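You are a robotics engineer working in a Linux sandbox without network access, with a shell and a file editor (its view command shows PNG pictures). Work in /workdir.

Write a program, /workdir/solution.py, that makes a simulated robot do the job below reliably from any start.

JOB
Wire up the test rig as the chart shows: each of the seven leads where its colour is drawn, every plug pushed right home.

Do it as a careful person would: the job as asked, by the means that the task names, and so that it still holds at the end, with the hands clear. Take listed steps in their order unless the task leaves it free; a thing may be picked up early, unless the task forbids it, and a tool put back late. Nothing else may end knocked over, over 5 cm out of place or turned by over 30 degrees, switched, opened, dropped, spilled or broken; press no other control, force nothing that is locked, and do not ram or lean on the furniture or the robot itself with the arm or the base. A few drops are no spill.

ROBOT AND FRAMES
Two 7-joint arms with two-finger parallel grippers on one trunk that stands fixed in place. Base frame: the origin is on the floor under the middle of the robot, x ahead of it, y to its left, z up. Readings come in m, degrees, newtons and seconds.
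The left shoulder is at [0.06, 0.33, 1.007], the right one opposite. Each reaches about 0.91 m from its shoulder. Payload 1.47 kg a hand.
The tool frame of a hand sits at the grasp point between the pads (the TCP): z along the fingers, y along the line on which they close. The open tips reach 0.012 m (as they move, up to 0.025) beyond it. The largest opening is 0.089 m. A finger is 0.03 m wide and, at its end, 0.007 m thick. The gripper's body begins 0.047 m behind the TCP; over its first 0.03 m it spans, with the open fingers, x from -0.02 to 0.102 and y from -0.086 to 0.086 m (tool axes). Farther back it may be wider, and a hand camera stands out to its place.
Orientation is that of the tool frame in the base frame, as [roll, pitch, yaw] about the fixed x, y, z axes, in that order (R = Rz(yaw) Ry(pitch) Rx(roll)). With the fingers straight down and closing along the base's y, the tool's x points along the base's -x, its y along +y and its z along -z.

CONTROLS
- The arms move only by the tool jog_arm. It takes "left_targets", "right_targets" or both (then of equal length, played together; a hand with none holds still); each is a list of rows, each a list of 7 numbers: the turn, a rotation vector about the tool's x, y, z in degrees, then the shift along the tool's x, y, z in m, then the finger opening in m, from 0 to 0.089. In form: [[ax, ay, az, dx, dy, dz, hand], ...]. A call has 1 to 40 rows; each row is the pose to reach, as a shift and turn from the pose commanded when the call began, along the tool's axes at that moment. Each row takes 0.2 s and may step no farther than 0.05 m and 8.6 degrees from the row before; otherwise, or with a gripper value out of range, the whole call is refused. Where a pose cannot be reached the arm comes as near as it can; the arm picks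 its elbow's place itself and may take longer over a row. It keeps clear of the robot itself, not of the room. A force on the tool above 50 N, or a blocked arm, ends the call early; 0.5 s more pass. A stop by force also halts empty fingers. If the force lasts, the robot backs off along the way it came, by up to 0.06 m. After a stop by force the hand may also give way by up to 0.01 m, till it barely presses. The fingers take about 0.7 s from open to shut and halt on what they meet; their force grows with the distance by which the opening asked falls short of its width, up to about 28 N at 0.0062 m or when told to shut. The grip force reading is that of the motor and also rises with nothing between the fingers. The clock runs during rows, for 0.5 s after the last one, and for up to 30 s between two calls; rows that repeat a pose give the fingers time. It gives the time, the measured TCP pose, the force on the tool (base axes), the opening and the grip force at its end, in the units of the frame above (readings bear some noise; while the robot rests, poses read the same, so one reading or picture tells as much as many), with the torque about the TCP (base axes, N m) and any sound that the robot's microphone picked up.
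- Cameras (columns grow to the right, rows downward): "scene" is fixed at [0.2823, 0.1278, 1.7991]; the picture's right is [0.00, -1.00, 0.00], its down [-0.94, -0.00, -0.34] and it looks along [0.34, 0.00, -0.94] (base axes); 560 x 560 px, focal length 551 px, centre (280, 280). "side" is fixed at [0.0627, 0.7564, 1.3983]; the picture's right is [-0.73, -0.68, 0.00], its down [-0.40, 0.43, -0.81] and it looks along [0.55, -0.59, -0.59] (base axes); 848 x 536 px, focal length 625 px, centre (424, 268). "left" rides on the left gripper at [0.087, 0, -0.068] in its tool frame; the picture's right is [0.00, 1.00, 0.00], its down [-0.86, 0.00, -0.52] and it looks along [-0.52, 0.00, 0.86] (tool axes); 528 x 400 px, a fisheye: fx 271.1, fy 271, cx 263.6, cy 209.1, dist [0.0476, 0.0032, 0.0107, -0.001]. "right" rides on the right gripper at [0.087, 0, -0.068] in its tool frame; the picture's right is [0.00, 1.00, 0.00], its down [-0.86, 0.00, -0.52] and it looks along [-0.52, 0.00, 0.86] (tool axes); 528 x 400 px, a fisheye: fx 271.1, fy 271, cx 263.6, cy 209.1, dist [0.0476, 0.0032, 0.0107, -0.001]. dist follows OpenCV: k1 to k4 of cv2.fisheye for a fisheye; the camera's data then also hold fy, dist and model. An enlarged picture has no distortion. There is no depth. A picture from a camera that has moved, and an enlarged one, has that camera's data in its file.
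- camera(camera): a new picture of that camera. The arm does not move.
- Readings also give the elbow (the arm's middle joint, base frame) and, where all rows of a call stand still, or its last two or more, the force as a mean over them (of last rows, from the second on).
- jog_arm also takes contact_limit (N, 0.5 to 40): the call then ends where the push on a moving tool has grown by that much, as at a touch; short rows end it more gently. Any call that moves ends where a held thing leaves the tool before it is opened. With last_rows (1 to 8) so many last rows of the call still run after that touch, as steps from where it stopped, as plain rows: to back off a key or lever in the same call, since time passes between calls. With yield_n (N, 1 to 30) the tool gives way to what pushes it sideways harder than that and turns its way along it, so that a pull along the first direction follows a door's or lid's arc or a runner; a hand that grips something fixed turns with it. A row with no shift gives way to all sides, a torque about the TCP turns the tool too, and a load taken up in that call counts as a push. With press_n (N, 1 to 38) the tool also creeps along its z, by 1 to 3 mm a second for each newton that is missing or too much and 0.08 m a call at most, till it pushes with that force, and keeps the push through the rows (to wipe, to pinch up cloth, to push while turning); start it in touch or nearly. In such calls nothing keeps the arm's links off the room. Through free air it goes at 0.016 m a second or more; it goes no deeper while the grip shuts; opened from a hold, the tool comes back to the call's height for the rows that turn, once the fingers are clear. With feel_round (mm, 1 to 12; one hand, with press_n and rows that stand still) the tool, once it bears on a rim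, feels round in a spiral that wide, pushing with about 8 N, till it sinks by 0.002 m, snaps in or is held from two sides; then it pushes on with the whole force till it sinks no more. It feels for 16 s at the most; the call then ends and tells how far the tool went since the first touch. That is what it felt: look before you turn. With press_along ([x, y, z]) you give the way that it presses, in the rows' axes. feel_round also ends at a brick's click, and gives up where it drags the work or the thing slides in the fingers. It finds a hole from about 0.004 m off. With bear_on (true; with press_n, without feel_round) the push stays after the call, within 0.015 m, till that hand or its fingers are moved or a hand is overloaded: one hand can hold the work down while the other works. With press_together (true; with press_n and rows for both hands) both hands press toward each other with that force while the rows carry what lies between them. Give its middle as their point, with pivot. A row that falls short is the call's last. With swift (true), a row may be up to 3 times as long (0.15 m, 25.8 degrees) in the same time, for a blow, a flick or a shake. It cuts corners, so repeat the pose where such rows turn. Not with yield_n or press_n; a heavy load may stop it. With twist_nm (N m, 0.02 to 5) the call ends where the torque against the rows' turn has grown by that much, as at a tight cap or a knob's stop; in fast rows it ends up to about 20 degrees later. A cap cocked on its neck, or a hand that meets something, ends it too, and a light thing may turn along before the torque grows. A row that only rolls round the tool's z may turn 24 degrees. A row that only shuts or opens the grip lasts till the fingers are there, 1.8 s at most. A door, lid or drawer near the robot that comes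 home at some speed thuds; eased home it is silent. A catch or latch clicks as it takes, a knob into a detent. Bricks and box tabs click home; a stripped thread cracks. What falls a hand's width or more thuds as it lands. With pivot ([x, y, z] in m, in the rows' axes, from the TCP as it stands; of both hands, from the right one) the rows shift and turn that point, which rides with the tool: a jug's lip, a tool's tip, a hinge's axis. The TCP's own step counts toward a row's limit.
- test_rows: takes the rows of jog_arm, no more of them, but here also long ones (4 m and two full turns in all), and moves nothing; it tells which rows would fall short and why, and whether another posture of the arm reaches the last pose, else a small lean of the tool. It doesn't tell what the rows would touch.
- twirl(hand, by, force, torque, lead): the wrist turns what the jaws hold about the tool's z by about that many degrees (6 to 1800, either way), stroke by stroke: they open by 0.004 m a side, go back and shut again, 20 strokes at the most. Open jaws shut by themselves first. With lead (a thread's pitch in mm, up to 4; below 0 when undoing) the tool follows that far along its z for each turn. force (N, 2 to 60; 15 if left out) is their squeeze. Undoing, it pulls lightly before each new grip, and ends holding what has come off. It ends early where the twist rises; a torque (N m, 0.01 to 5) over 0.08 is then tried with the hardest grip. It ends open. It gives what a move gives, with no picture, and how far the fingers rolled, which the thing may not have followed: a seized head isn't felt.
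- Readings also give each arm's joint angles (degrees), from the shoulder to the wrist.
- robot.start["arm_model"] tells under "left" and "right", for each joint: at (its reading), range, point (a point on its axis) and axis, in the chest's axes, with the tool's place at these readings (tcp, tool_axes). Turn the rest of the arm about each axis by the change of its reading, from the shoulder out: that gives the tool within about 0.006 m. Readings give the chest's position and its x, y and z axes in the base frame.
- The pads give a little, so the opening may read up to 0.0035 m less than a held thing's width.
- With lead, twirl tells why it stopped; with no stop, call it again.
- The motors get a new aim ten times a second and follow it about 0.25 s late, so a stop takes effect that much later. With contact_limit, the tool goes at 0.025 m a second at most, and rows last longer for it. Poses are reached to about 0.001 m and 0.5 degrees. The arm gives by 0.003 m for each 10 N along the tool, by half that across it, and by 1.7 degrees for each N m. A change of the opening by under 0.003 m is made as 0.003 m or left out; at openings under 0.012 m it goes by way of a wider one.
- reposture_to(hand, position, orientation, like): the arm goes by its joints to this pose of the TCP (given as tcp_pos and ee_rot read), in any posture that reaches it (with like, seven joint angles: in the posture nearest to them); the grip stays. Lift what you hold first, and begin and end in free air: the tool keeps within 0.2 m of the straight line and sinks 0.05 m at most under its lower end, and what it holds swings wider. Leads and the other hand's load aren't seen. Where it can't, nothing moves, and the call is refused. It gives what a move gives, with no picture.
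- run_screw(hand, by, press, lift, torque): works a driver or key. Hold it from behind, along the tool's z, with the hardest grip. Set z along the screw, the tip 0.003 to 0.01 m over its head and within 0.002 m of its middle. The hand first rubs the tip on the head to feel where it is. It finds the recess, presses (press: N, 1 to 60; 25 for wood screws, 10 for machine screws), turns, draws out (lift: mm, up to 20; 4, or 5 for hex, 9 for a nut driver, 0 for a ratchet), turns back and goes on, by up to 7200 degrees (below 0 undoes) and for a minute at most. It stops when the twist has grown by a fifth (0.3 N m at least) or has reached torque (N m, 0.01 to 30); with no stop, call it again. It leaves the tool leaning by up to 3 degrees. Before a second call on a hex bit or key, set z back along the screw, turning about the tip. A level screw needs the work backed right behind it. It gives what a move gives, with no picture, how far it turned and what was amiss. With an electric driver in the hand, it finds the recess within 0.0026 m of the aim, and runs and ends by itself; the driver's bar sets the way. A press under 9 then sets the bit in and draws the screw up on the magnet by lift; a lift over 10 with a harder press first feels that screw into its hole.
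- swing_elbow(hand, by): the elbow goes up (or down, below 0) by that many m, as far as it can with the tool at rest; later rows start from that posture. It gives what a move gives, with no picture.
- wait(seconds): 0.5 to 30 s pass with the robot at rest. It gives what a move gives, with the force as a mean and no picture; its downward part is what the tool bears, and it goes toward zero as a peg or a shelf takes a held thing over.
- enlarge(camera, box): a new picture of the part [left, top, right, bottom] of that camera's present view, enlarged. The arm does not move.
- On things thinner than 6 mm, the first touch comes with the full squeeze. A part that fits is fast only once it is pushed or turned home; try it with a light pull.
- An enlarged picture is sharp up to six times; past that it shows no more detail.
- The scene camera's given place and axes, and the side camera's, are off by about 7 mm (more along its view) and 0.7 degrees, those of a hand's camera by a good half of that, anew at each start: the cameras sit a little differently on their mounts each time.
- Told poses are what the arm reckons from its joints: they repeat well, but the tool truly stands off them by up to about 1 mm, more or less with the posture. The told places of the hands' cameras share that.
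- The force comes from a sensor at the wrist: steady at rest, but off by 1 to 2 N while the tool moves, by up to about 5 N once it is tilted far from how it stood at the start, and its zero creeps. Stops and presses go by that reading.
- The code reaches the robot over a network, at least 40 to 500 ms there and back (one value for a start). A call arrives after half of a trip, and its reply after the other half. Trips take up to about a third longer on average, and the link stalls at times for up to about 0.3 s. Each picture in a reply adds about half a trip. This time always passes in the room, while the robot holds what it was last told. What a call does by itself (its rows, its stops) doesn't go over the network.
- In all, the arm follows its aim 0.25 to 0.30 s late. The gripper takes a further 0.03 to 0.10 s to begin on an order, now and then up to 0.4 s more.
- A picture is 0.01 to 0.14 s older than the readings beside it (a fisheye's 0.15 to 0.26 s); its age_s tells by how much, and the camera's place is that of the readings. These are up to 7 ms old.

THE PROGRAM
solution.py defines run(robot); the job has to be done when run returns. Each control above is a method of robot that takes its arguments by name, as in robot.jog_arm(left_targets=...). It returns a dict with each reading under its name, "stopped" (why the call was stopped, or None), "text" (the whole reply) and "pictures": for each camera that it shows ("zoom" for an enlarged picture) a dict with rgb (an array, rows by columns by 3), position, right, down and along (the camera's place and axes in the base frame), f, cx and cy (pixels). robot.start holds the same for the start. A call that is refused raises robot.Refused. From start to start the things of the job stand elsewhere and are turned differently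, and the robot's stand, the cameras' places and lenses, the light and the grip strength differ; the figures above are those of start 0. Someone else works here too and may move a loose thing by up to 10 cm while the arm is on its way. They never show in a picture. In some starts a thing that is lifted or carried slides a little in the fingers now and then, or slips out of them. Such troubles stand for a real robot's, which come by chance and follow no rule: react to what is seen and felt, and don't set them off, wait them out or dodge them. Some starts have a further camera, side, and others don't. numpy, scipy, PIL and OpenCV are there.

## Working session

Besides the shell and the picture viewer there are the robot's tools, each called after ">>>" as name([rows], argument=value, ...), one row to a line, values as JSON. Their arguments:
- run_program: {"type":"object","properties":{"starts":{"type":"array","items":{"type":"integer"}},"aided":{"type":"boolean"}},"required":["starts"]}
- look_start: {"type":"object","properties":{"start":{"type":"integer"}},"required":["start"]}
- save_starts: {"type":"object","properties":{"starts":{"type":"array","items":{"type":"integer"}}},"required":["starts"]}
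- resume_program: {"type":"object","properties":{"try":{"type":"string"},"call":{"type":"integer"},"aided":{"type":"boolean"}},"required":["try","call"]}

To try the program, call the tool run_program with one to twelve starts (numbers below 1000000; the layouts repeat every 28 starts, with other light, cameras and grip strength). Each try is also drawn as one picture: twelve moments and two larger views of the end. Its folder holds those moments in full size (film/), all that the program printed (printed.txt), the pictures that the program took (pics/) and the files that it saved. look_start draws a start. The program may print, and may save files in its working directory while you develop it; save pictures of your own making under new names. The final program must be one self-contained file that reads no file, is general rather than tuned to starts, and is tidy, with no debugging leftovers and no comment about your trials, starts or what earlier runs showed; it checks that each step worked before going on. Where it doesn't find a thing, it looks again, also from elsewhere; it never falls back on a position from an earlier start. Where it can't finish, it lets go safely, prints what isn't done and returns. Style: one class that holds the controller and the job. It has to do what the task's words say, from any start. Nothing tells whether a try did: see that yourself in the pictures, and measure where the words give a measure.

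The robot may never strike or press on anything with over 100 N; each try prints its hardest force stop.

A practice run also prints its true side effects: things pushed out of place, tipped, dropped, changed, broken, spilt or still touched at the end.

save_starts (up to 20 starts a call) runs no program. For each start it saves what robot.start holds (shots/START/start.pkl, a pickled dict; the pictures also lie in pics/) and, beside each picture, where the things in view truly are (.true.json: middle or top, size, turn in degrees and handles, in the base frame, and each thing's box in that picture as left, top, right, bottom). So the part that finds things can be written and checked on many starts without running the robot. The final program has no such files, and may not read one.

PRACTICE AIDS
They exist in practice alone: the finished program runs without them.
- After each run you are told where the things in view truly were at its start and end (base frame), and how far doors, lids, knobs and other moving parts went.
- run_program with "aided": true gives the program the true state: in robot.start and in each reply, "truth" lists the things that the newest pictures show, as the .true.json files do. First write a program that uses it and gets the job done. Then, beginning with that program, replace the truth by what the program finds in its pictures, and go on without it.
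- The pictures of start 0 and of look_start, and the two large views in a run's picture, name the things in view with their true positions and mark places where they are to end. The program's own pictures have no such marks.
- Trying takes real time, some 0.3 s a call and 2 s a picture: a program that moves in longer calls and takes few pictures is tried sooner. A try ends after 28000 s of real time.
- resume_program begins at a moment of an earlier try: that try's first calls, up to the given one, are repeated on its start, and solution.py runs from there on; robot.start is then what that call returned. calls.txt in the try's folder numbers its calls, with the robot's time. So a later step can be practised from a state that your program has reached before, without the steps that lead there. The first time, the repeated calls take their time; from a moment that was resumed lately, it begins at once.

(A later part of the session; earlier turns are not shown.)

View /workdir/tmp/a.png

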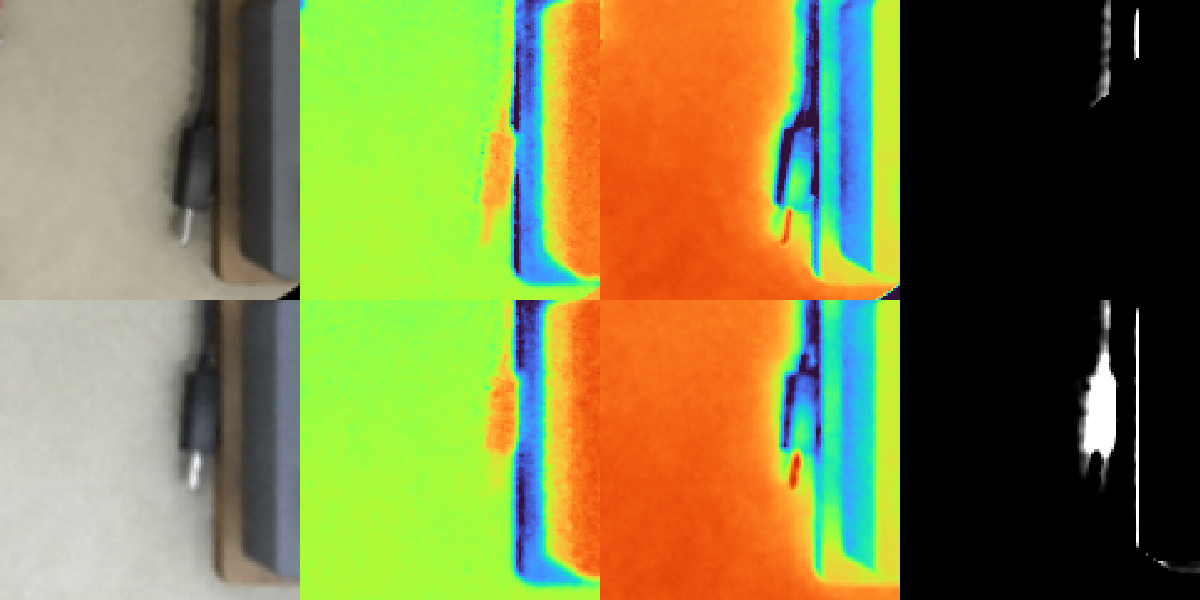

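```bash
cd /workdir; wc -l dev/main.py dev/dbg.py; sed -n 1,330p dev/main.py
```

```text
  965 dev/main.py
   66 dev/dbg.py
 1031 total
"""Wires up the test rig: each plug is found, gripped at a slant and pushed home in its socket.

Everything is planned in the rig's frame: its origin lies on the table under the jig's + socket,
x points away from the robot, y to its left and z up. A pose of a hand is [x, y, z, yaw, lean,
roll] in m and degrees. Its point is the heel, the corner of the fingertips that faces away from
the hand's camera. At yaw 0 the camera is on the robot's side, and a positive lean tips the
fingers away from the robot. A lying plug has the yaw of the hand that would grip it.
"""
from functools import lru_cache
from itertools import product

import cv2
import numpy as np
from scipy import ndimage
from scipy.optimize import least_squares
from scipy.spatial.transform import Rotation

# The chart: colour, the hand that does it, and the sockets in the order in which they are filled.
LEADS = [
    ("black", "left", ("jig -", "supply -")),
    ("red", "left", ("supply +", "meter A")),
    ("yellow", "left", ("jig +", "meter COM")),
    ("grey", "left", ("supply 12V", "hub 12V")),
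    ("green", "right", ("hub 2", "purple phone")),
    ("blue", "right", ("hub 3", "pink phone")),
    ("white", "right", ("hub 1", "jig DATA")),
]
# Faces that carry sockets: x from, x to, y from, y to, height, colour.
FACES = {
    "jig": (-0.072, 0.030, -0.069, 0.065, 0.037, (95, 98, 108)),
    "hub": (-0.050, 0.010, -0.249, -0.102, 0.0355, (165, 168, 176)),
    "supply": (0.083, 0.212, -0.045, 0.065, 0.0708, (190, 187, 175)),
    "meter": (0.083, 0.212, -0.136, -0.054, 0.0448, (195, 105, 35)),
    "pink": (0.107, 0.116, -0.221, -0.156, 0.1495, (200, 130, 150)),
    "purple": (0.180, 0.189, -0.241, -0.176, 0.1497, (100, 65, 150)),
}
# Sockets: face, x, y, kind of plug.
SOCKETS = {
    "jig -": ("jig", 0.0, 0.0432, "banana"),
    "jig +": ("jig", 0.0, 0.0, "banana"),
    "jig DATA": ("jig", 0.0, -0.0442, "C"),
    "hub 12V": ("hub", -0.0238, -0.1224, "barrel"),
    "hub 1": ("hub", -0.0238, -0.1586, "A"),
    "hub 2": ("hub", -0.0238, -0.1936, "A"),
    "hub 3": ("hub", -0.0238, -0.2288, "A"),
    "supply +": ("supply", 0.1005, 0.0463, "banana"),
    "supply -": ("supply", 0.1005, 0.0111, "banana"),
    "supply 12V": ("supply", 0.1005, -0.0240, "barrel"),
    "meter A": ("meter", 0.1005, -0.0752, "banana"),
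    "meter COM": ("meter", 0.1005, -0.1134, "banana"),
    "pink phone": ("pink", 0.1116, -0.1885, "C"),
    "purple phone": ("purple", 0.1848, -0.2085, "C"),
}
RED_RINGS = ("jig +", "supply +", "meter A")
# The table, and the rest of the rig (board, circuit, knobs, phone stands), as x, x, y, y, height.
TABLE = (-0.149, 0.5, -0.9, 0.408, 0.0)
FITTINGS = [
    (-0.083, 0.218, -0.258, 0.071, 0.010),
    (-0.064, -0.024, -0.058, 0.056, 0.045),
    (0.135, 0.167, -0.030, 0.052, 0.090),
    (0.135, 0.165, -0.110, -0.080, 0.060),
    (0.097, 0.126, -0.228, -0.149, 0.052),
    (0.170, 0.199, -0.248, -0.169, 0.052),
]
# The room that belongs to the neighbouring work places.
NEIGHBOURS = [
    (-0.11, 0.5, -0.9, -0.607, 0.05),
    (0.13, 0.5, -0.9, -0.607, 0.28),
    (-0.02, 0.5, 0.42, 0.7, 0.04),
]
# Plugs: width, thickness and length of the body, length and width of the metal tip, and how far
# behind the body's front the heel grips.
PLUGS = {
    "banana": (0.012, 0.012, 0.032, 0.016, 0.004, 0.023),
    "barrel": (0.012, 0.012, 0.028, 0.010, 0.0055, 0.021),
    "A": (0.017, 0.009, 0.027, 0.008, 0.012, 0.020),
    "C": (0.013, 0.008, 0.024, 0.006, 0.0085, 0.019),
}
# Colours against the table's, as logarithms of red over green and of blue over green.
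TINTS = {"red": (1.12, 0.0), "yellow": (0.12, -1.21), "green": (-0.84, -0.49), "blue": (-0.57, 0.75)}
SIDE = {"left": 1, "right": -1}
TABLE_HEIGHT = 0.75
MIDDLE = -0.095  # of the rig, in y
CELL = 0.002
OPEN = 0.089
SLANT = 33.0  # between a gripped plug and the fingers
HOVER = 0.0035  # of the heel over the table, before the fingers shut
HEEL = np.array([-0.015, 0.0, 0.025])  # in the tool frame
CAMERA = np.array([0.087, 0.0, -0.068])
CAMERA_AXES = np.array([[0.0, 1.0, 0.0], [-0.856, 0.0, -0.517], [-0.517, 0.0, 0.856]])
UP = np.array([0.0, 0.0, 1.0])


def heading(yaw):
    """Where the tip of a lying plug points, and the direction across it."""
    cos, sin = np.cos(np.radians(yaw)), np.sin(np.radians(yaw))
    return np.array([-cos, -sin, 0.0]), np.array([-sin, cos, 0.0])


def attitude(pose):
    turn = Rotation.from_euler("ZXY", [pose[3], pose[5], -pose[4]], degrees=True)
    return turn.as_matrix() * [-1, 1, -1]


def raised(pose, by):
    return pose + np.array([0, 0, by, 0, 0, 0])


def wrapped(angle):
    return (angle + 180) % 360 - 180


def mesh(x0, x1, y0, y1, step):
    xs = x0 + step * np.arange(round((x1 - x0) / step) + 1)
    ys = y0 + step * np.arange(round((y1 - y0) / step) + 1)
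    return np.meshgrid(xs, ys, indexing="ij")


def points(x, y, z):
    return np.stack(np.broadcast_arrays(x, y, z), -1)


def project(picture, where):
    """Pixels at which a picture shows points."""
    seen = (np.asarray(where) - picture["position"]) @ picture["axes"].T
    if picture.get("model") == "fisheye":
        radius = np.maximum(np.hypot(seen[..., 0], seen[..., 1]), 1e-9)
        angle = np.arctan2(radius, seen[..., 2])
        scale = angle * np.polyval([*picture["dist"][::-1], 1], angle ** 2) / radius
    else:
        scale = 1 / np.maximum(seen[..., 2], 1e-6)
    focal = picture["f"], picture.get("fy", picture["f"])
    return seen[..., :2] * scale[..., None] * focal + (picture["cx"], picture["cy"])


def sample(picture, where):
    """A picture's colours at a grid of points; black where it does not show them."""
    pixels = np.clip(project(picture, where), -9, 9999).astype(np.float32)
    return cv2.remap(picture["rgb"], pixels, None, cv2.INTER_LINEAR).astype(np.float32)


def shades(rgb):
    """Brightness, red over green and blue over green, as logarithms."""
    logs = np.log(rgb + 6)
    return points(logs.mean(-1), logs[..., 0] - logs[..., 1], logs[..., 2] - logs[..., 1])


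def ramp(value, low, high):
    return np.clip((value - low) / (high - low), 0, 1)


class Wiring:
    """The controller of both arms, and the job."""

    def __init__(self, robot):
        self.robot = robot
        self.state = dict(robot.start)
        self.lens = {hand: robot.start["pictures"][hand] for hand in SIDE}
        self.joints = {hand: np.array(robot.start["arm_model"][hand]["point"]) for hand in SIDE}
        self.origin, self.axes = np.array([0.55, 0.13, TABLE_HEIGHT]), np.eye(3)
        self.mount = {hand: np.zeros(6) for hand in SIDE}
        self.gap = {hand: OPEN for hand in SIDE}
        self.sockets = {name: np.array([x, y, FACES[face][4]])
                        for name, (face, x, y, _) in SOCKETS.items()}
        self.drift = {hand: 0.0 for hand in SIDE}
        self.filled = set()
        self.stages = {}
        self.map_room()

    # ---------------------------------------------------------------- the room

    def map_room(self):
        """Height maps of what a plug can lie on, and of what a hand has to stay above."""
        x, y = self.cells = mesh(-0.4, 0.5, -0.9, 0.7, CELL)

        def heights(boxes):
            return np.max([np.where((x >= x0) & (x <= x1) & (y >= y0) & (y <= y1), top, -0.5)
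                           for x0, x1, y0, y1, top, *_ in boxes], axis=0)

        self.ground = heights([TABLE, *FITTINGS, *FACES.values()])
        chart = np.where((y > -0.2) & (x > 0.195), np.minimum((x - 0.195) * 1.8, 0.27), -0.5)
        solid = np.max([self.ground, heights(NEIGHBOURS), chart], axis=0)
        self.solid = ndimage.maximum_filter(solid, 5)

    def height(self, table, x, y):
        rows = np.clip(np.rint((x + 0.4) / CELL).astype(int), 0, table.shape[0] - 1)
        columns = np.clip(np.rint((y + 0.9) / CELL).astype(int), 0, table.shape[1] - 1)
        return table[rows, columns]

    def obstacles(self, cables=False):
        """The height map with the plugs that stand in the rig, and the arches of their cables."""
        x, y = self.cells
        table = self.solid
        for name in self.filled:
            place = self.sockets[name]
            distance = np.hypot(x - place[0], y - place[1])
            above = np.minimum(0.08, 0.11 - distance) if cables else np.where(distance < 0.011, 0.045, -1)
            table = np.maximum(table, place[2] + above)
        return table

    @staticmethod
    def hand_boxes(gap):
        """The hand as boxes along the tool's axes, from its heel; the fingers come first."""
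        half = gap / 2
        boxes = np.reshape([(-0.015, 0.015, half, half + 0.007, -0.045, 0.025),
                            (-0.010, 0.010, half + 0.007, half + 0.014, -0.045, 0.017),
                            (-0.010, 0.010, 0.03, 0.053 + 0.75 * half, -0.065, -0.028),
                            (-0.030, 0.030, 0.0, 0.054, -0.100, -0.047),
                            (-0.038, 0.038, 0.0, 0.054, -0.160, -0.100),
                            (-0.058, -0.030, 0.0, 0.020, -0.122, -0.080),
                            (0.074, 0.102, 0.0, 0.014, -0.095, -0.061),
                            (-0.050, 0.050, 0.0, 0.050, -0.290, -0.170)], (-1, 3, 2))
        return [box * [[1], [side], [1]] - HEEL[:, None] for box in boxes for side in (1, -1)]

    @classmethod
    @lru_cache
    def outline(cls, gap, boxes=None, spacing=0.014):
        """Points on the hand, or on its first boxes."""
        cloud = []
        for box in cls.hand_boxes(gap)[:boxes]:
            axes = [np.linspace(a, b, 2 + int(abs(b - a) / spacing)) for a, b in box]
            cloud += [p for p in product(*axes) if any(v in (a[0], a[-1]) for v, a in zip(p, axes))]
        return np.array(cloud)

    def clearance(self, pose, outline, table):
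        """How far the hand stays above a height map."""
        x, y, z = (outline @ attitude(pose).T + pose[:3]).T
        return (z - self.height(table, x, y)).min()

    # ---------------------------------------------------------------- moving

    def call(self, name, **arguments):
        reply = getattr(self.robot, name)(**arguments)
        self.state.update(reply)
        return reply

    def tool(self, pose):
        """The TCP and the tool's axes in the base frame."""
        axes = self.axes @ attitude(pose)
        return self.origin + self.axes @ pose[:3] - axes @ HEEL, axes

    def pose(self, hand):
        """The pose that a hand reports."""
        axes = Rotation.from_euler("xyz", self.state[hand + "_ee_rot"], degrees=True).as_matrix()
        heel = (np.array(self.state[hand + "_tcp_pos"]) + axes @ HEEL - self.origin) @ self.axes
        turn = Rotation.from_matrix(self.axes.T @ axes * [-1, 1, -1])
        yaw, roll, pitch = turn.as_euler("ZXY", degrees=True)
        near = SIDE[hand] * (self.state[hand + "_joint angles"][6] + 150)
        return np.array([*heel, near + wrapped(yaw - near), -pitch, roll])

    def steps(self, hand, way, step, turn):
        poses = [self.pose(hand)]
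        for pose in way:
            change = pose - poses[-1]
            count = max(np.linalg.norm(change[:3]) / step, np.linalg.norm(change[3:]) / turn, 1)
            poses += list(np.linspace(poses[-1], pose, int(np.ceil(count - 1e-6)) + 1)[1:])
        return poses[1:]

    def rows(self, hand, poses, gaps=None):
        place, axes = self.tool(self.pose(hand))
        rows, last = [], np.zeros(3)
        for pose, gap in zip(poses, gaps or [self.gap[hand]] * len(poses)):
            there, turned = self.tool(pose)
            turn = Rotation.from_matrix(axes.T @ turned).as_rotvec(degrees=True)
            if np.linalg.norm(turn - last) > 180:
                turn = turn - 360 * turn / np.linalg.norm(turn)
            rows.append([float(v) for v in (*turn, *(there - place) @ axes, gap)])
            last = turn
        return {hand + "_targets": rows}

    def move(self, hand, *way, gap=None, step=0.04, **options):
        """Moves through poses; returns why it stopped short, or None."""
        if gap is not None:
            self.gap[hand] = gap
        poses = self.steps(hand, way, step, 7.0)
        while poses:
            part, poses = poses[:39], poses[39:]
            reply = self.call("jog_arm", **self.rows(hand, part + part[-1:]), **options)
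            if reply["stopped"]:
                return reply["stopped"]
        return None

    def go(self, hand, *way, **options):
        """A move through free air, which has to arrive."""
        stopped = self.move(hand, *way, **options)
        miss = self.pose(hand) - way[-1]
        if stopped or np.linalg.norm(miss[:3]) > 0.004 or np.linalg.norm(miss[3:]) > 3:
            raise RuntimeError(f"the {hand} hand did not arrive ({stopped or 'out of reach'})")

    def fingers(self, hand, gap):
        """Opens or shuts the fingers where they are; returns the opening reached."""
        self.gap[hand] = gap = min(gap, OPEN)
        self.call("jog_arm", **{hand + "_targets": [[0, 0, 0, 0, 0, 0, gap]] * 2})
        return self.state[hand + "_finger_gap"]

    def in_reach(self, hand, pose, spare=0.025):
        """A quick guess whether the arm is long enough and its wrist turns far enough."""
        shoulder, _, _, elbow, wrist, _, flange = self.joints[hand]
        upper, fore = np.linalg.norm(elbow - shoulder), np.linalg.norm(wrist - elbow)
        offset = np.linalg.norm((flange - wrist)[:2])
        place, axes = self.tool(pose)
        way = place - 0.247 * axes[:, 2] - shoulder - self.state["chest position"]
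        along = way @ axes[:, 2]
        span = np.hypot(along, np.linalg.norm(way - along * axes[:, 2]) - offset)
        if not 0.12 < span < upper + fore - spare:
            return False
        swing = np.degrees(np.arccos((fore ** 2 + span ** 2 - upper ** 2) / (2 * fore * span)))
        turn = SIDE[hand] * (pose[3] - np.degrees(np.arctan2(way[1], way[0])))
        return -5 - 0.7 * swing < turn < 290

    def can_follow(self, hand, way):
        """Asks the robot whether the arm can follow these poses from where it is."""
        poses = self.steps(hand, way, 0.25, 40.0)[:40]
        try:
            reply = self.robot.test_rows(**self.rows(hand, poses))
        except self.robot.Refused:
            return False
        return "fall short" not in reply["text"]

    def route(self, start, end, gap, margin=0.03):
        """Poses that lead from one pose to another, high enough over what lies between."""
        table, outline = self.obstacles(cables=True), self.outline(gap)
        level = np.linspace(raised(start, -start[2]), raised(end, -end[2]), 15)
        needed = margin - min(self.clearance(pose, outline, table) for pose in level)
        return [raised(pose, max(needed - pose[2], 0)) for pose in (start, end)] + [end]

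    def travel(self, hand, end, gap=OPEN):
        way = self.route(self.pose(hand), end, max(gap, self.gap[hand]))
        if self.pose(hand)[2] < 0.05 and gap != self.gap[hand]:
            self.go(hand, way.pop(0))
```

```bash
cd /workdir; sed -n 330,660p dev/main.py
```

```text
            self.go(hand, way.pop(0))
        self.go(hand, *way, gap=gap)

    def rest_pose(self, hand):
        place = (np.array([0.33, 0.47 * SIDE[hand], 1.05]) - self.origin) @ self.axes
        return np.array([*place, 25 * SIDE[hand], 0, 0])

    def reposture(self, hand, pose):
        """Takes the arm to a pose in a posture with the elbow out, far from the joints' ends."""
        place, axes = self.tool(pose)
        self.call("reposture_to", hand=hand, position=place.tolist(),
                  orientation=Rotation.from_matrix(axes).as_euler("xyz", degrees=True).tolist(),
                  like=[-60, 30, 60, 120, -50, 60, -140 + SIDE[hand] * float(pose[3])])

    def touch_down(self, hand, pose, lowest=-0.003):
        """Lowers the hand over a pose till it meets something; returns how far above it that is."""
        fast = np.arange(self.pose(hand)[2] - pose[2], 0.007, -0.004)[1:]
        heights = [*fast, *np.arange(0.007, lowest, -0.0015), lowest]
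        self.move(hand, *[raised(pose, height) for height in heights], contact_limit=3)
        return self.pose(hand)[2] - pose[2]

    # ---------------------------------------------------------------- looking

    def photograph(self, hand, about=None, radius=None):
        """A picture from a hand's camera, enlarged round a point if one is given."""
        if about is None:
            picture = self.call("camera", camera=hand)["pictures"][hand]
        else:
            pose = self.pose(hand)
            lens = dict(self.lens[hand], position=pose[:3] + attitude(pose) @ (CAMERA - HEEL),
                        axes=CAMERA_AXES @ attitude(pose).T)
            size = np.array(lens["rgb"].shape[1::-1])
            half = min(lens["f"] * np.arctan(radius / np.linalg.norm(about - lens["position"])),
                       size[1] / 2)
            middle = np.clip(project(lens, about), half, size - half)
            box = [int(v) for v in (*middle - half, *middle + half)]
            picture = self.call("enlarge", camera=hand, box=box)["pictures"]["zoom"]
        return dict(picture, hand=hand, pose=self.pose(hand), gap=self.state[hand + "_finger_gap"])

    def placed(self, picture, mount=None):
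        """A picture with its camera's true place and axes in the rig's frame."""
        mount = self.mount[picture["hand"]] if mount is None else mount
        axes = np.array([picture["right"], picture["down"], picture["along"]])
        position = (picture["position"] + mount[:3] @ axes - self.origin) @ self.axes
        axes = Rotation.from_rotvec(mount[3:]).as_matrix() @ axes @ self.axes
        return dict(picture, position=position, axes=axes)

    def aim(self, hand, target, height, yaws, leans=(-18, -8, 4, 16, 28)):
        """Brings the camera that high over a point's level, to see it past the fingers."""
        table, outline = self.obstacles(cables=True), self.outline(OPEN)
        ray = np.array([-np.sin(np.radians(20)), 0, np.cos(np.radians(20))])
        for lean, yaw, more in sorted(product(leans, yaws, (0, 0.05, 0.1)), key=lambda choice: (
                abs(choice[0] - leans[0]) + abs(choice[1] - yaws[0]) / 5 + 250 * choice[2])):
            pose = np.array([0, 0, 0, yaw, lean, 0.0])
            sight = attitude(pose) @ ray
            pose[:3] = target + sight * (height + more) / sight[2] - attitude(pose) @ (CAMERA - HEEL)
            if (self.in_reach(hand, pose) and self.clearance(pose, outline, table) > 0.015
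                    and self.can_follow(hand, self.route(self.pose(hand), pose, OPEN))):
                self.travel(hand, pose)
                return True
        return False

    # ---------------------------------------------------------------- finding the rig

    @staticmethod
    def drawing(face, x, y):
        """What a face of the rig looks like at a grid of points."""
        x0, x1, y0, y1, _, colour = FACES[face]
        dark, metal, red, wood = (38, 38, 40), (150, 150, 150), (190, 45, 40), (140, 105, 60)
        image = np.full(x.shape + (3,), wood, np.float32)
        image[(x > x0) & (x < x1) & (y > y0) & (y < y1)] = colour
        for name, (owner, sx, sy, kind) in SOCKETS.items():
            if owner != face:
                continue
            radius = np.hypot(x - sx, y - sy)
            if kind == "banana":
                image[(radius > 0.005) & (radius < 0.00875)] = red if name in RED_RINGS else dark
                image[radius < 0.0023] = dark
            elif kind == "barrel":
                image[radius < 0.0035] = dark
            else:
                deep, wide = (0.0027, 0.0065) if kind == "A" else (0.0017, 0.0046)
                beyond = np.maximum(abs(x - sx) - deep, abs(y - sy) - wide)
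                image[beyond < 0.0008] = metal
                image[beyond < 0] = dark
        return image

    def guess_rig(self, pictures):
        """Moves the frame to where the faces match these pictures best."""
        step, reach, best = 0.003, 75, (-np.inf,)
        weights = np.float32([0.12, 1, 1])
        for yaw in range(-16, 17, 4):
            turn = Rotation.from_euler("z", yaw, degrees=True).as_matrix()
            score = 0
            for face, picture in product(("jig", "hub", "supply", "meter"), pictures):
                x0, x1, y0, y1, top, _ = FACES[face]
                x, y = mesh(x0 - 0.012, x1 + 0.012, y0 - 0.012, y1 + 0.012, step)
                pattern = cv2.GaussianBlur(shades(self.drawing(face, x, y)) * weights, (0, 0), 0.8)
                x, y = mesh(x[0, 0] - reach * step, x[-1, 0] + reach * step,
                            y[0, 0] - reach * step, y[0, -1] + reach * step, step)
                image = shades(sample(self.placed(picture), points(x, y, top) @ turn.T)) * weights
                match = cv2.matchTemplate(image, pattern, cv2.TM_CCOEFF_NORMED)
                score = score + cv2.dilate(match, np.ones((3, 3)))
            if score.max() > best[0]:
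                best = score.max(), np.unravel_index(score.argmax(), score.shape), turn
        _, cell, turn = best
        self.axes = self.axes @ turn
        self.origin = self.origin + self.axes @ [*(np.array(cell) - reach) * step, 0]

    def spot_socket(self, picture, name, reach):
        """The pixel at which a socket shows within reach of its expected place, or None."""
        face, sx, sy, _ = SOCKETS[name]
        step = 0.00025
        deep = 0.004 if "phone" in name else 0.011
        pattern = self.drawing(face, *mesh(sx - deep, sx + deep, sy - 0.011, sy + 0.011, step))
        x, y = mesh(-deep - reach, deep + reach, -0.011 - reach, 0.011 + reach, step)
        match = cv2.matchTemplate(sample(picture, points(x, y, 0) + self.sockets[name]),
                                  cv2.GaussianBlur(pattern, (0, 0), 2), cv2.TM_CCOEFF_NORMED)
        if match.max() < 0.7:
            return None
        shift = np.array(np.unravel_index(match.argmax(), match.shape)) * step - reach
        return project(picture, self.sockets[name] + [*shift, 0])

    def fit_rig(self, pictures, reach):
        """Fits the rig's place and the cameras' mounts to the sockets; tells if they agree."""
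        sightings = []
        for picture in pictures:
            placed = self.placed(picture)
            pixels = {name: self.spot_socket(placed, name, reach) for name in SOCKETS}
            pixels = {name: pixel for name, pixel in pixels.items() if pixel is not None}
            if len(pixels) >= 3:
                sightings.append((picture, np.array([self.sockets[name] for name in pixels]),
                                  np.array(list(pixels.values()))))
        if not sightings:
            return False
        origin, axes = self.origin, self.axes

        def misses(values):
            self.origin = origin + values[:3]
            self.axes = axes @ Rotation.from_rotvec(values[3] * UP).as_matrix()
            self.mount = {"left": values[4:10], "right": values[10:]}
            errors = [(project(self.placed(picture), places) - pixels).ravel() / picture["f"] / 0.002
                      for picture, places, pixels in sightings]
            priors = values[4:] / np.tile([0.002] * 3 + [0.004] * 3, 2)
            level = np.full(30, (self.origin[2] - TABLE_HEIGHT) / 0.0015)
            return np.concatenate([*errors, priors, level])

        guess = np.concatenate([np.zeros(4), self.mount["left"], self.mount["right"]])
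        errors = misses(least_squares(misses, guess, loss="soft_l1", x_scale=0.001).x)
        counts = [sum(len(places) for picture, places, _ in sightings if picture["hand"] == hand)
                  for hand in {picture["hand"] for picture in pictures}]
        return min(counts) >= 15 and np.median(abs(errors)) < 1.2

    def survey(self):
        """Finds the rig and calibrates both hand cameras on it."""
        first = [dict(self.lens[hand], hand=hand) for hand in SIDE]
        for hand in SIDE:
            self.reposture(hand, self.rest_pose(hand))
        middle = np.array([0.06, -0.09, 0.05])
        self.guess_rig(first)
        for attempt in range(3):
            pictures = []
            for hand, side in SIDE.items():
                for yaw, leans in ((0, (16, 28)), (50, (-8, 4, 16)), (125, (-18, -8, 4)),
                                   (85, (12, 24)), (10, (-12, -2, 8, 20))):
                    yaws = [side * (yaw + 12 * attempt + more) for more in (0, 15, 30)]
                    if self.aim(hand, middle, 0.31, yaws, leans):
                        pictures.append(self.photograph(hand, middle, 0.19))
                self.travel(hand, self.rest_pose(hand))
            if attempt:
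                self.guess_rig(pictures)
            if [self.fit_rig(pictures, reach) for reach in (0.014, 0.006, 0.003)][-1]:
                return
            self.mount = {hand: np.zeros(6) for hand in SIDE}
        raise RuntimeError("the rig was not found")

    # ---------------------------------------------------------------- finding plugs

    def hidden(self, picture, where):
        """Which of these points the hand's own fingers hide from its camera."""
        axes = attitude(picture["pose"])
        eye = (picture["position"] - picture["pose"][:3]) @ axes
        rays = ((where - picture["position"]) @ axes).astype(np.float32) + 1e-9
        hidden = False
        for box in self.hand_boxes(picture["gap"])[:6]:
            one, other = ((side - eye).astype(np.float32) / rays for side in box.T)
            hidden = hidden | (np.minimum(one, other).max(-1) < np.maximum(one, other).min(-1).clip(0, 1))
        return hidden

    def view(self, picture, middle, radius, step):
        """A grid on the ground, and how much each point of it looks like each lead's colour."""
        picture = self.placed(picture)
        x, y = mesh(middle[0] - radius, middle[0] + radius, middle[1] - radius, middle[1] + radius, step)
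        ground = self.height(self.ground, x, y)
        where = points(x, y, np.maximum(ground, 0) + 0.008)
        rgb = sample(picture, where)
        shade = shades(rgb)
        shade[..., 1:] = cv2.GaussianBlur(shade[..., 1:], (0, 0), 1.0)
        shown = (rgb.sum(-1) > 0) & (ground >= 0) & (self.height(self.solid, x, y) < ground + 0.05)
        shown &= ~self.hidden(picture, where)
        sight = picture["position"] - where
        for rise in np.arange(0.002, 0.15, 0.006):
            back = sight[..., :2] * rise / sight[..., 2:]
            shown &= self.height(self.ground, x + back[..., 0], y + back[..., 1]) < where[..., 2] + rise
        bare = shown & (ground == 0) & (shade[..., 0] > np.percentile(shade[..., 0], 90) - 0.9)
        table = np.median(shade[bare if bare.sum() > 100 else slice(None)].reshape(-1, 3), axis=0)
        bare &= abs(shade - table)[..., 1:].max(-1) < 0.3
        skip = round(0.004 / step)
        coarse = np.where(bare[..., None], shade, table)[::skip, ::skip]
        shade -= cv2.resize(ndimage.median_filter(coarse, (13, 13, 1), mode="reflect"), x.shape[::-1])
        light, tint = shade[..., 0], shade[..., 1:]
        strength, coolness = np.linalg.norm(tint, axis=-1), tint[..., 1] - tint[..., 0]
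        maps = {}
        for colour, wanted in TINTS.items():
            share = tint @ wanted / np.dot(wanted, wanted)
            agreement = share * np.linalg.norm(wanted) / (strength + 1e-6)
            maps[colour] = ramp(share, 0.25, 0.6) * ramp(agreement, 0.82, 0.92)
        plain = ramp(strength, 0.32, 0.22) * (ground < 0.02)
        maps["black"] = plain * ramp(light, -0.35, -0.7) * ramp(coolness, -0.01, 0.07)
        maps["white"] = plain * ramp(light, 0.08, 0.24)
        maps["grey"] = (plain * ramp(coolness, 0.045, 0.12)
                        * ramp(light, -0.75, -0.55) * ramp(light, 0.25, 0.12))
        return dict(x=x, y=y, step=step,
                    maps={colour: (like * shown).astype(np.float32) for colour, like in maps.items()})

    @staticmethod
    @lru_cache(None)
    def plug_pattern(kind, yaw, step):
        """Weights that reward a plug's body and tail, and punish its colour all round it."""
        width, _, length, tip, _, _ = PLUGS[kind]
        grid = points(*mesh(-0.04, 0.04, -0.04, 0.04, step), 0)
        along, across = (grid @ direction for direction in heading(yaw))
        across, end, side = abs(across), length / 2, width / 2

        def patch(back, front, inner, outer):
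            inside = (ramp(along - back, -step / 2, step / 2) * ramp(front - along, -step / 2, step / 2)
                      * ramp(outer - across, -step / 2, step / 2) * (across >= inner))
            return inside / inside.sum()

        return (patch(-end, end, 0, side)
                - 0.6 * patch(-end, end, side + 0.0005, side + 0.004)
                - 0.25 * patch(end, end + 0.004, 0, side + 0.002)
                - 0.2 * patch(-end - 0.005, -end, 0.004, side + 0.002)
                + 0.25 * patch(-end - 0.016, -end, 0, 0.002)
                - 0.2 * patch(end + tip, end + tip + 0.008, 0, 0.004)).astype(np.float32)

    def detect(self, view, colour, kinds, yaws):
        """The loose plugs of a colour that a view shows, best first."""
        x, y, like = view["x"], view["y"], view["maps"][colour]
        best = np.full(like.shape, -np.inf)
        choice = np.zeros(like.shape, int)
        choices = list(product(kinds, yaws))
        for index, (kind, yaw) in enumerate(choices):
            score = cv2.filter2D(like, -1, self.plug_pattern(kind, yaw, view["step"]),
                                 borderType=cv2.BORDER_CONSTANT)
            choice[score > best] = index
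            best = np.maximum(best, score)
        for name in self.filled:
            best[np.hypot(x - self.sockets[name][0], y - self.sockets[name][1]) < 0.02] = -np.inf
        plugs = []
        while len(plugs) < 5 and best.max() > 0.45:
            cell = np.unravel_index(best.argmax(), best.shape)
            kind, yaw = choices[choice[cell]]
            place = np.array([x[cell], y[cell], max(self.height(self.ground, x[cell], y[cell]), 0)])
            plugs.append(dict(colour=colour, kind=kind, place=place, yaw=yaw, score=best[cell], view=view))
            along, across = ((points(x, y, 0) - place) @ way for way in heading(yaw))
            best[(along > -0.032) & (along < 0.025) & (abs(across) < 0.011)] = -np.inf
        return plugs

    def find_plugs(self, hand, colour, kinds, wanted):
        """Searches the hand's side of the table, then looks at the likeliest plugs from close by.

        Returns the wide view, and the plugs of the wanted kind that a close view shows.
        """
        side, first = SIDE[hand], None
        for x, y, yaw in ((0.02, 0.32, 10), (0.05, 0.19, 60), (0.03, 0.03, 30), (0.1, 0.38, 100)):
            target = np.array([x, MIDDLE + side * y, 0])
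            if not self.aim(hand, target, 0.33, [side * (yaw + more) for more in (0, 30, 60)]):
                continue
            wide = self.view(self.photograph(hand), target, 0.24, 0.001)
            first = first or wide
            guesses = self.detect(wide, colour, kinds, range(0, 360, 10))
            guesses.sort(key=lambda plug: 0.3 * (plug["place"][2] > 0.02) - plug["score"]
                         - 0.15 * (plug["kind"] == wanted))
            doubtful = []
            for guess in guesses[:3]:
                plugs = [plug for plug in self.look_closely(hand, kinds, guess) if plug["kind"] == wanted]
                if plugs and plugs[0]["score"] > 0.85:
                    return first, [plug for plug in plugs if plug["score"] > 0.85]
                doubtful += [plug for plug in plugs if plug["score"] > 0.68]
            if doubtful:
                return first, [max(doubtful, key=lambda plug: plug["score"])]
        raise RuntimeError(f"no loose {colour} plug was found")

    def look_closely(self, hand, kinds, guess):
        """The plugs that a close picture shows round the place of a guessed one."""
        side, place = SIDE[hand], guess["place"]
        yaw = (side * guess["yaw"] + 10) % 180 - 10
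        if not self.aim(hand, place, 0.2, [side * (yaw + more) for more in (0, 25, 50, 80, 110)]):
            return []
        view = self.view(self.photograph(hand, place, 0.085), place, 0.08, 0.0005)
        return [plug for plug in self.detect(view, guess["colour"], kinds, range(0, 360, 4))
                if np.linalg.norm(plug["place"] - place) < 0.05]

    @staticmethod
    def lookup(view, image, spots):
        rows, columns = (np.rint((spots[..., axis] - view[name][0, 0]) / view["step"]).astype(int)
                         .clip(0, len(image) - 1) for axis, name in enumerate("xy"))
        return image[rows, columns]

    def litter(self, view, plug):
        """How high cables and plugs, other than this plug, lie at each point of a view."""
        def disc(size):
            return cv2.getStructuringElement(cv2.MORPH_ELLIPSE, (round(size / view["step"] / 2) * 2 + 1,) * 2)

        width, _, length = PLUGS[plug["kind"]][:3]
        along, across = (abs((points(view["x"], view["y"], 0) - plug["place"]) @ way)
                         for way in heading(plug["yaw"]))
        beyond = np.maximum(along - length / 2, across - width / 2)
        own = view["maps"][plug["colour"]] > 0.5
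        others = (np.max(list(view["maps"].values()), axis=0) > 0.5) & ~own
        own, others = (cv2.morphologyEx(mask.astype(np.uint8), cv2.MORPH_OPEN, disc(0.002))
                       for mask in (own & (beyond > 0.0015), others))
        thick = cv2.morphologyEx(own | others, cv2.MORPH_OPEN, disc(0.0075))
        crossing = cv2.dilate(others * (beyond < -0.002), disc(0.026)) & others
        return np.maximum((thick | crossing) * 0.012, (own | others) * 0.0045)

    def clutter(self, view, litter, place, yaw, kind):
        """The mean height of the litter in the room that the fingers need round a lying plug."""
        width, _, length, tip, _, _ = PLUGS[kind]
        along, across = mesh(-length / 2 - 0.025, length / 2 + tip, -width / 2 - 0.015,
```

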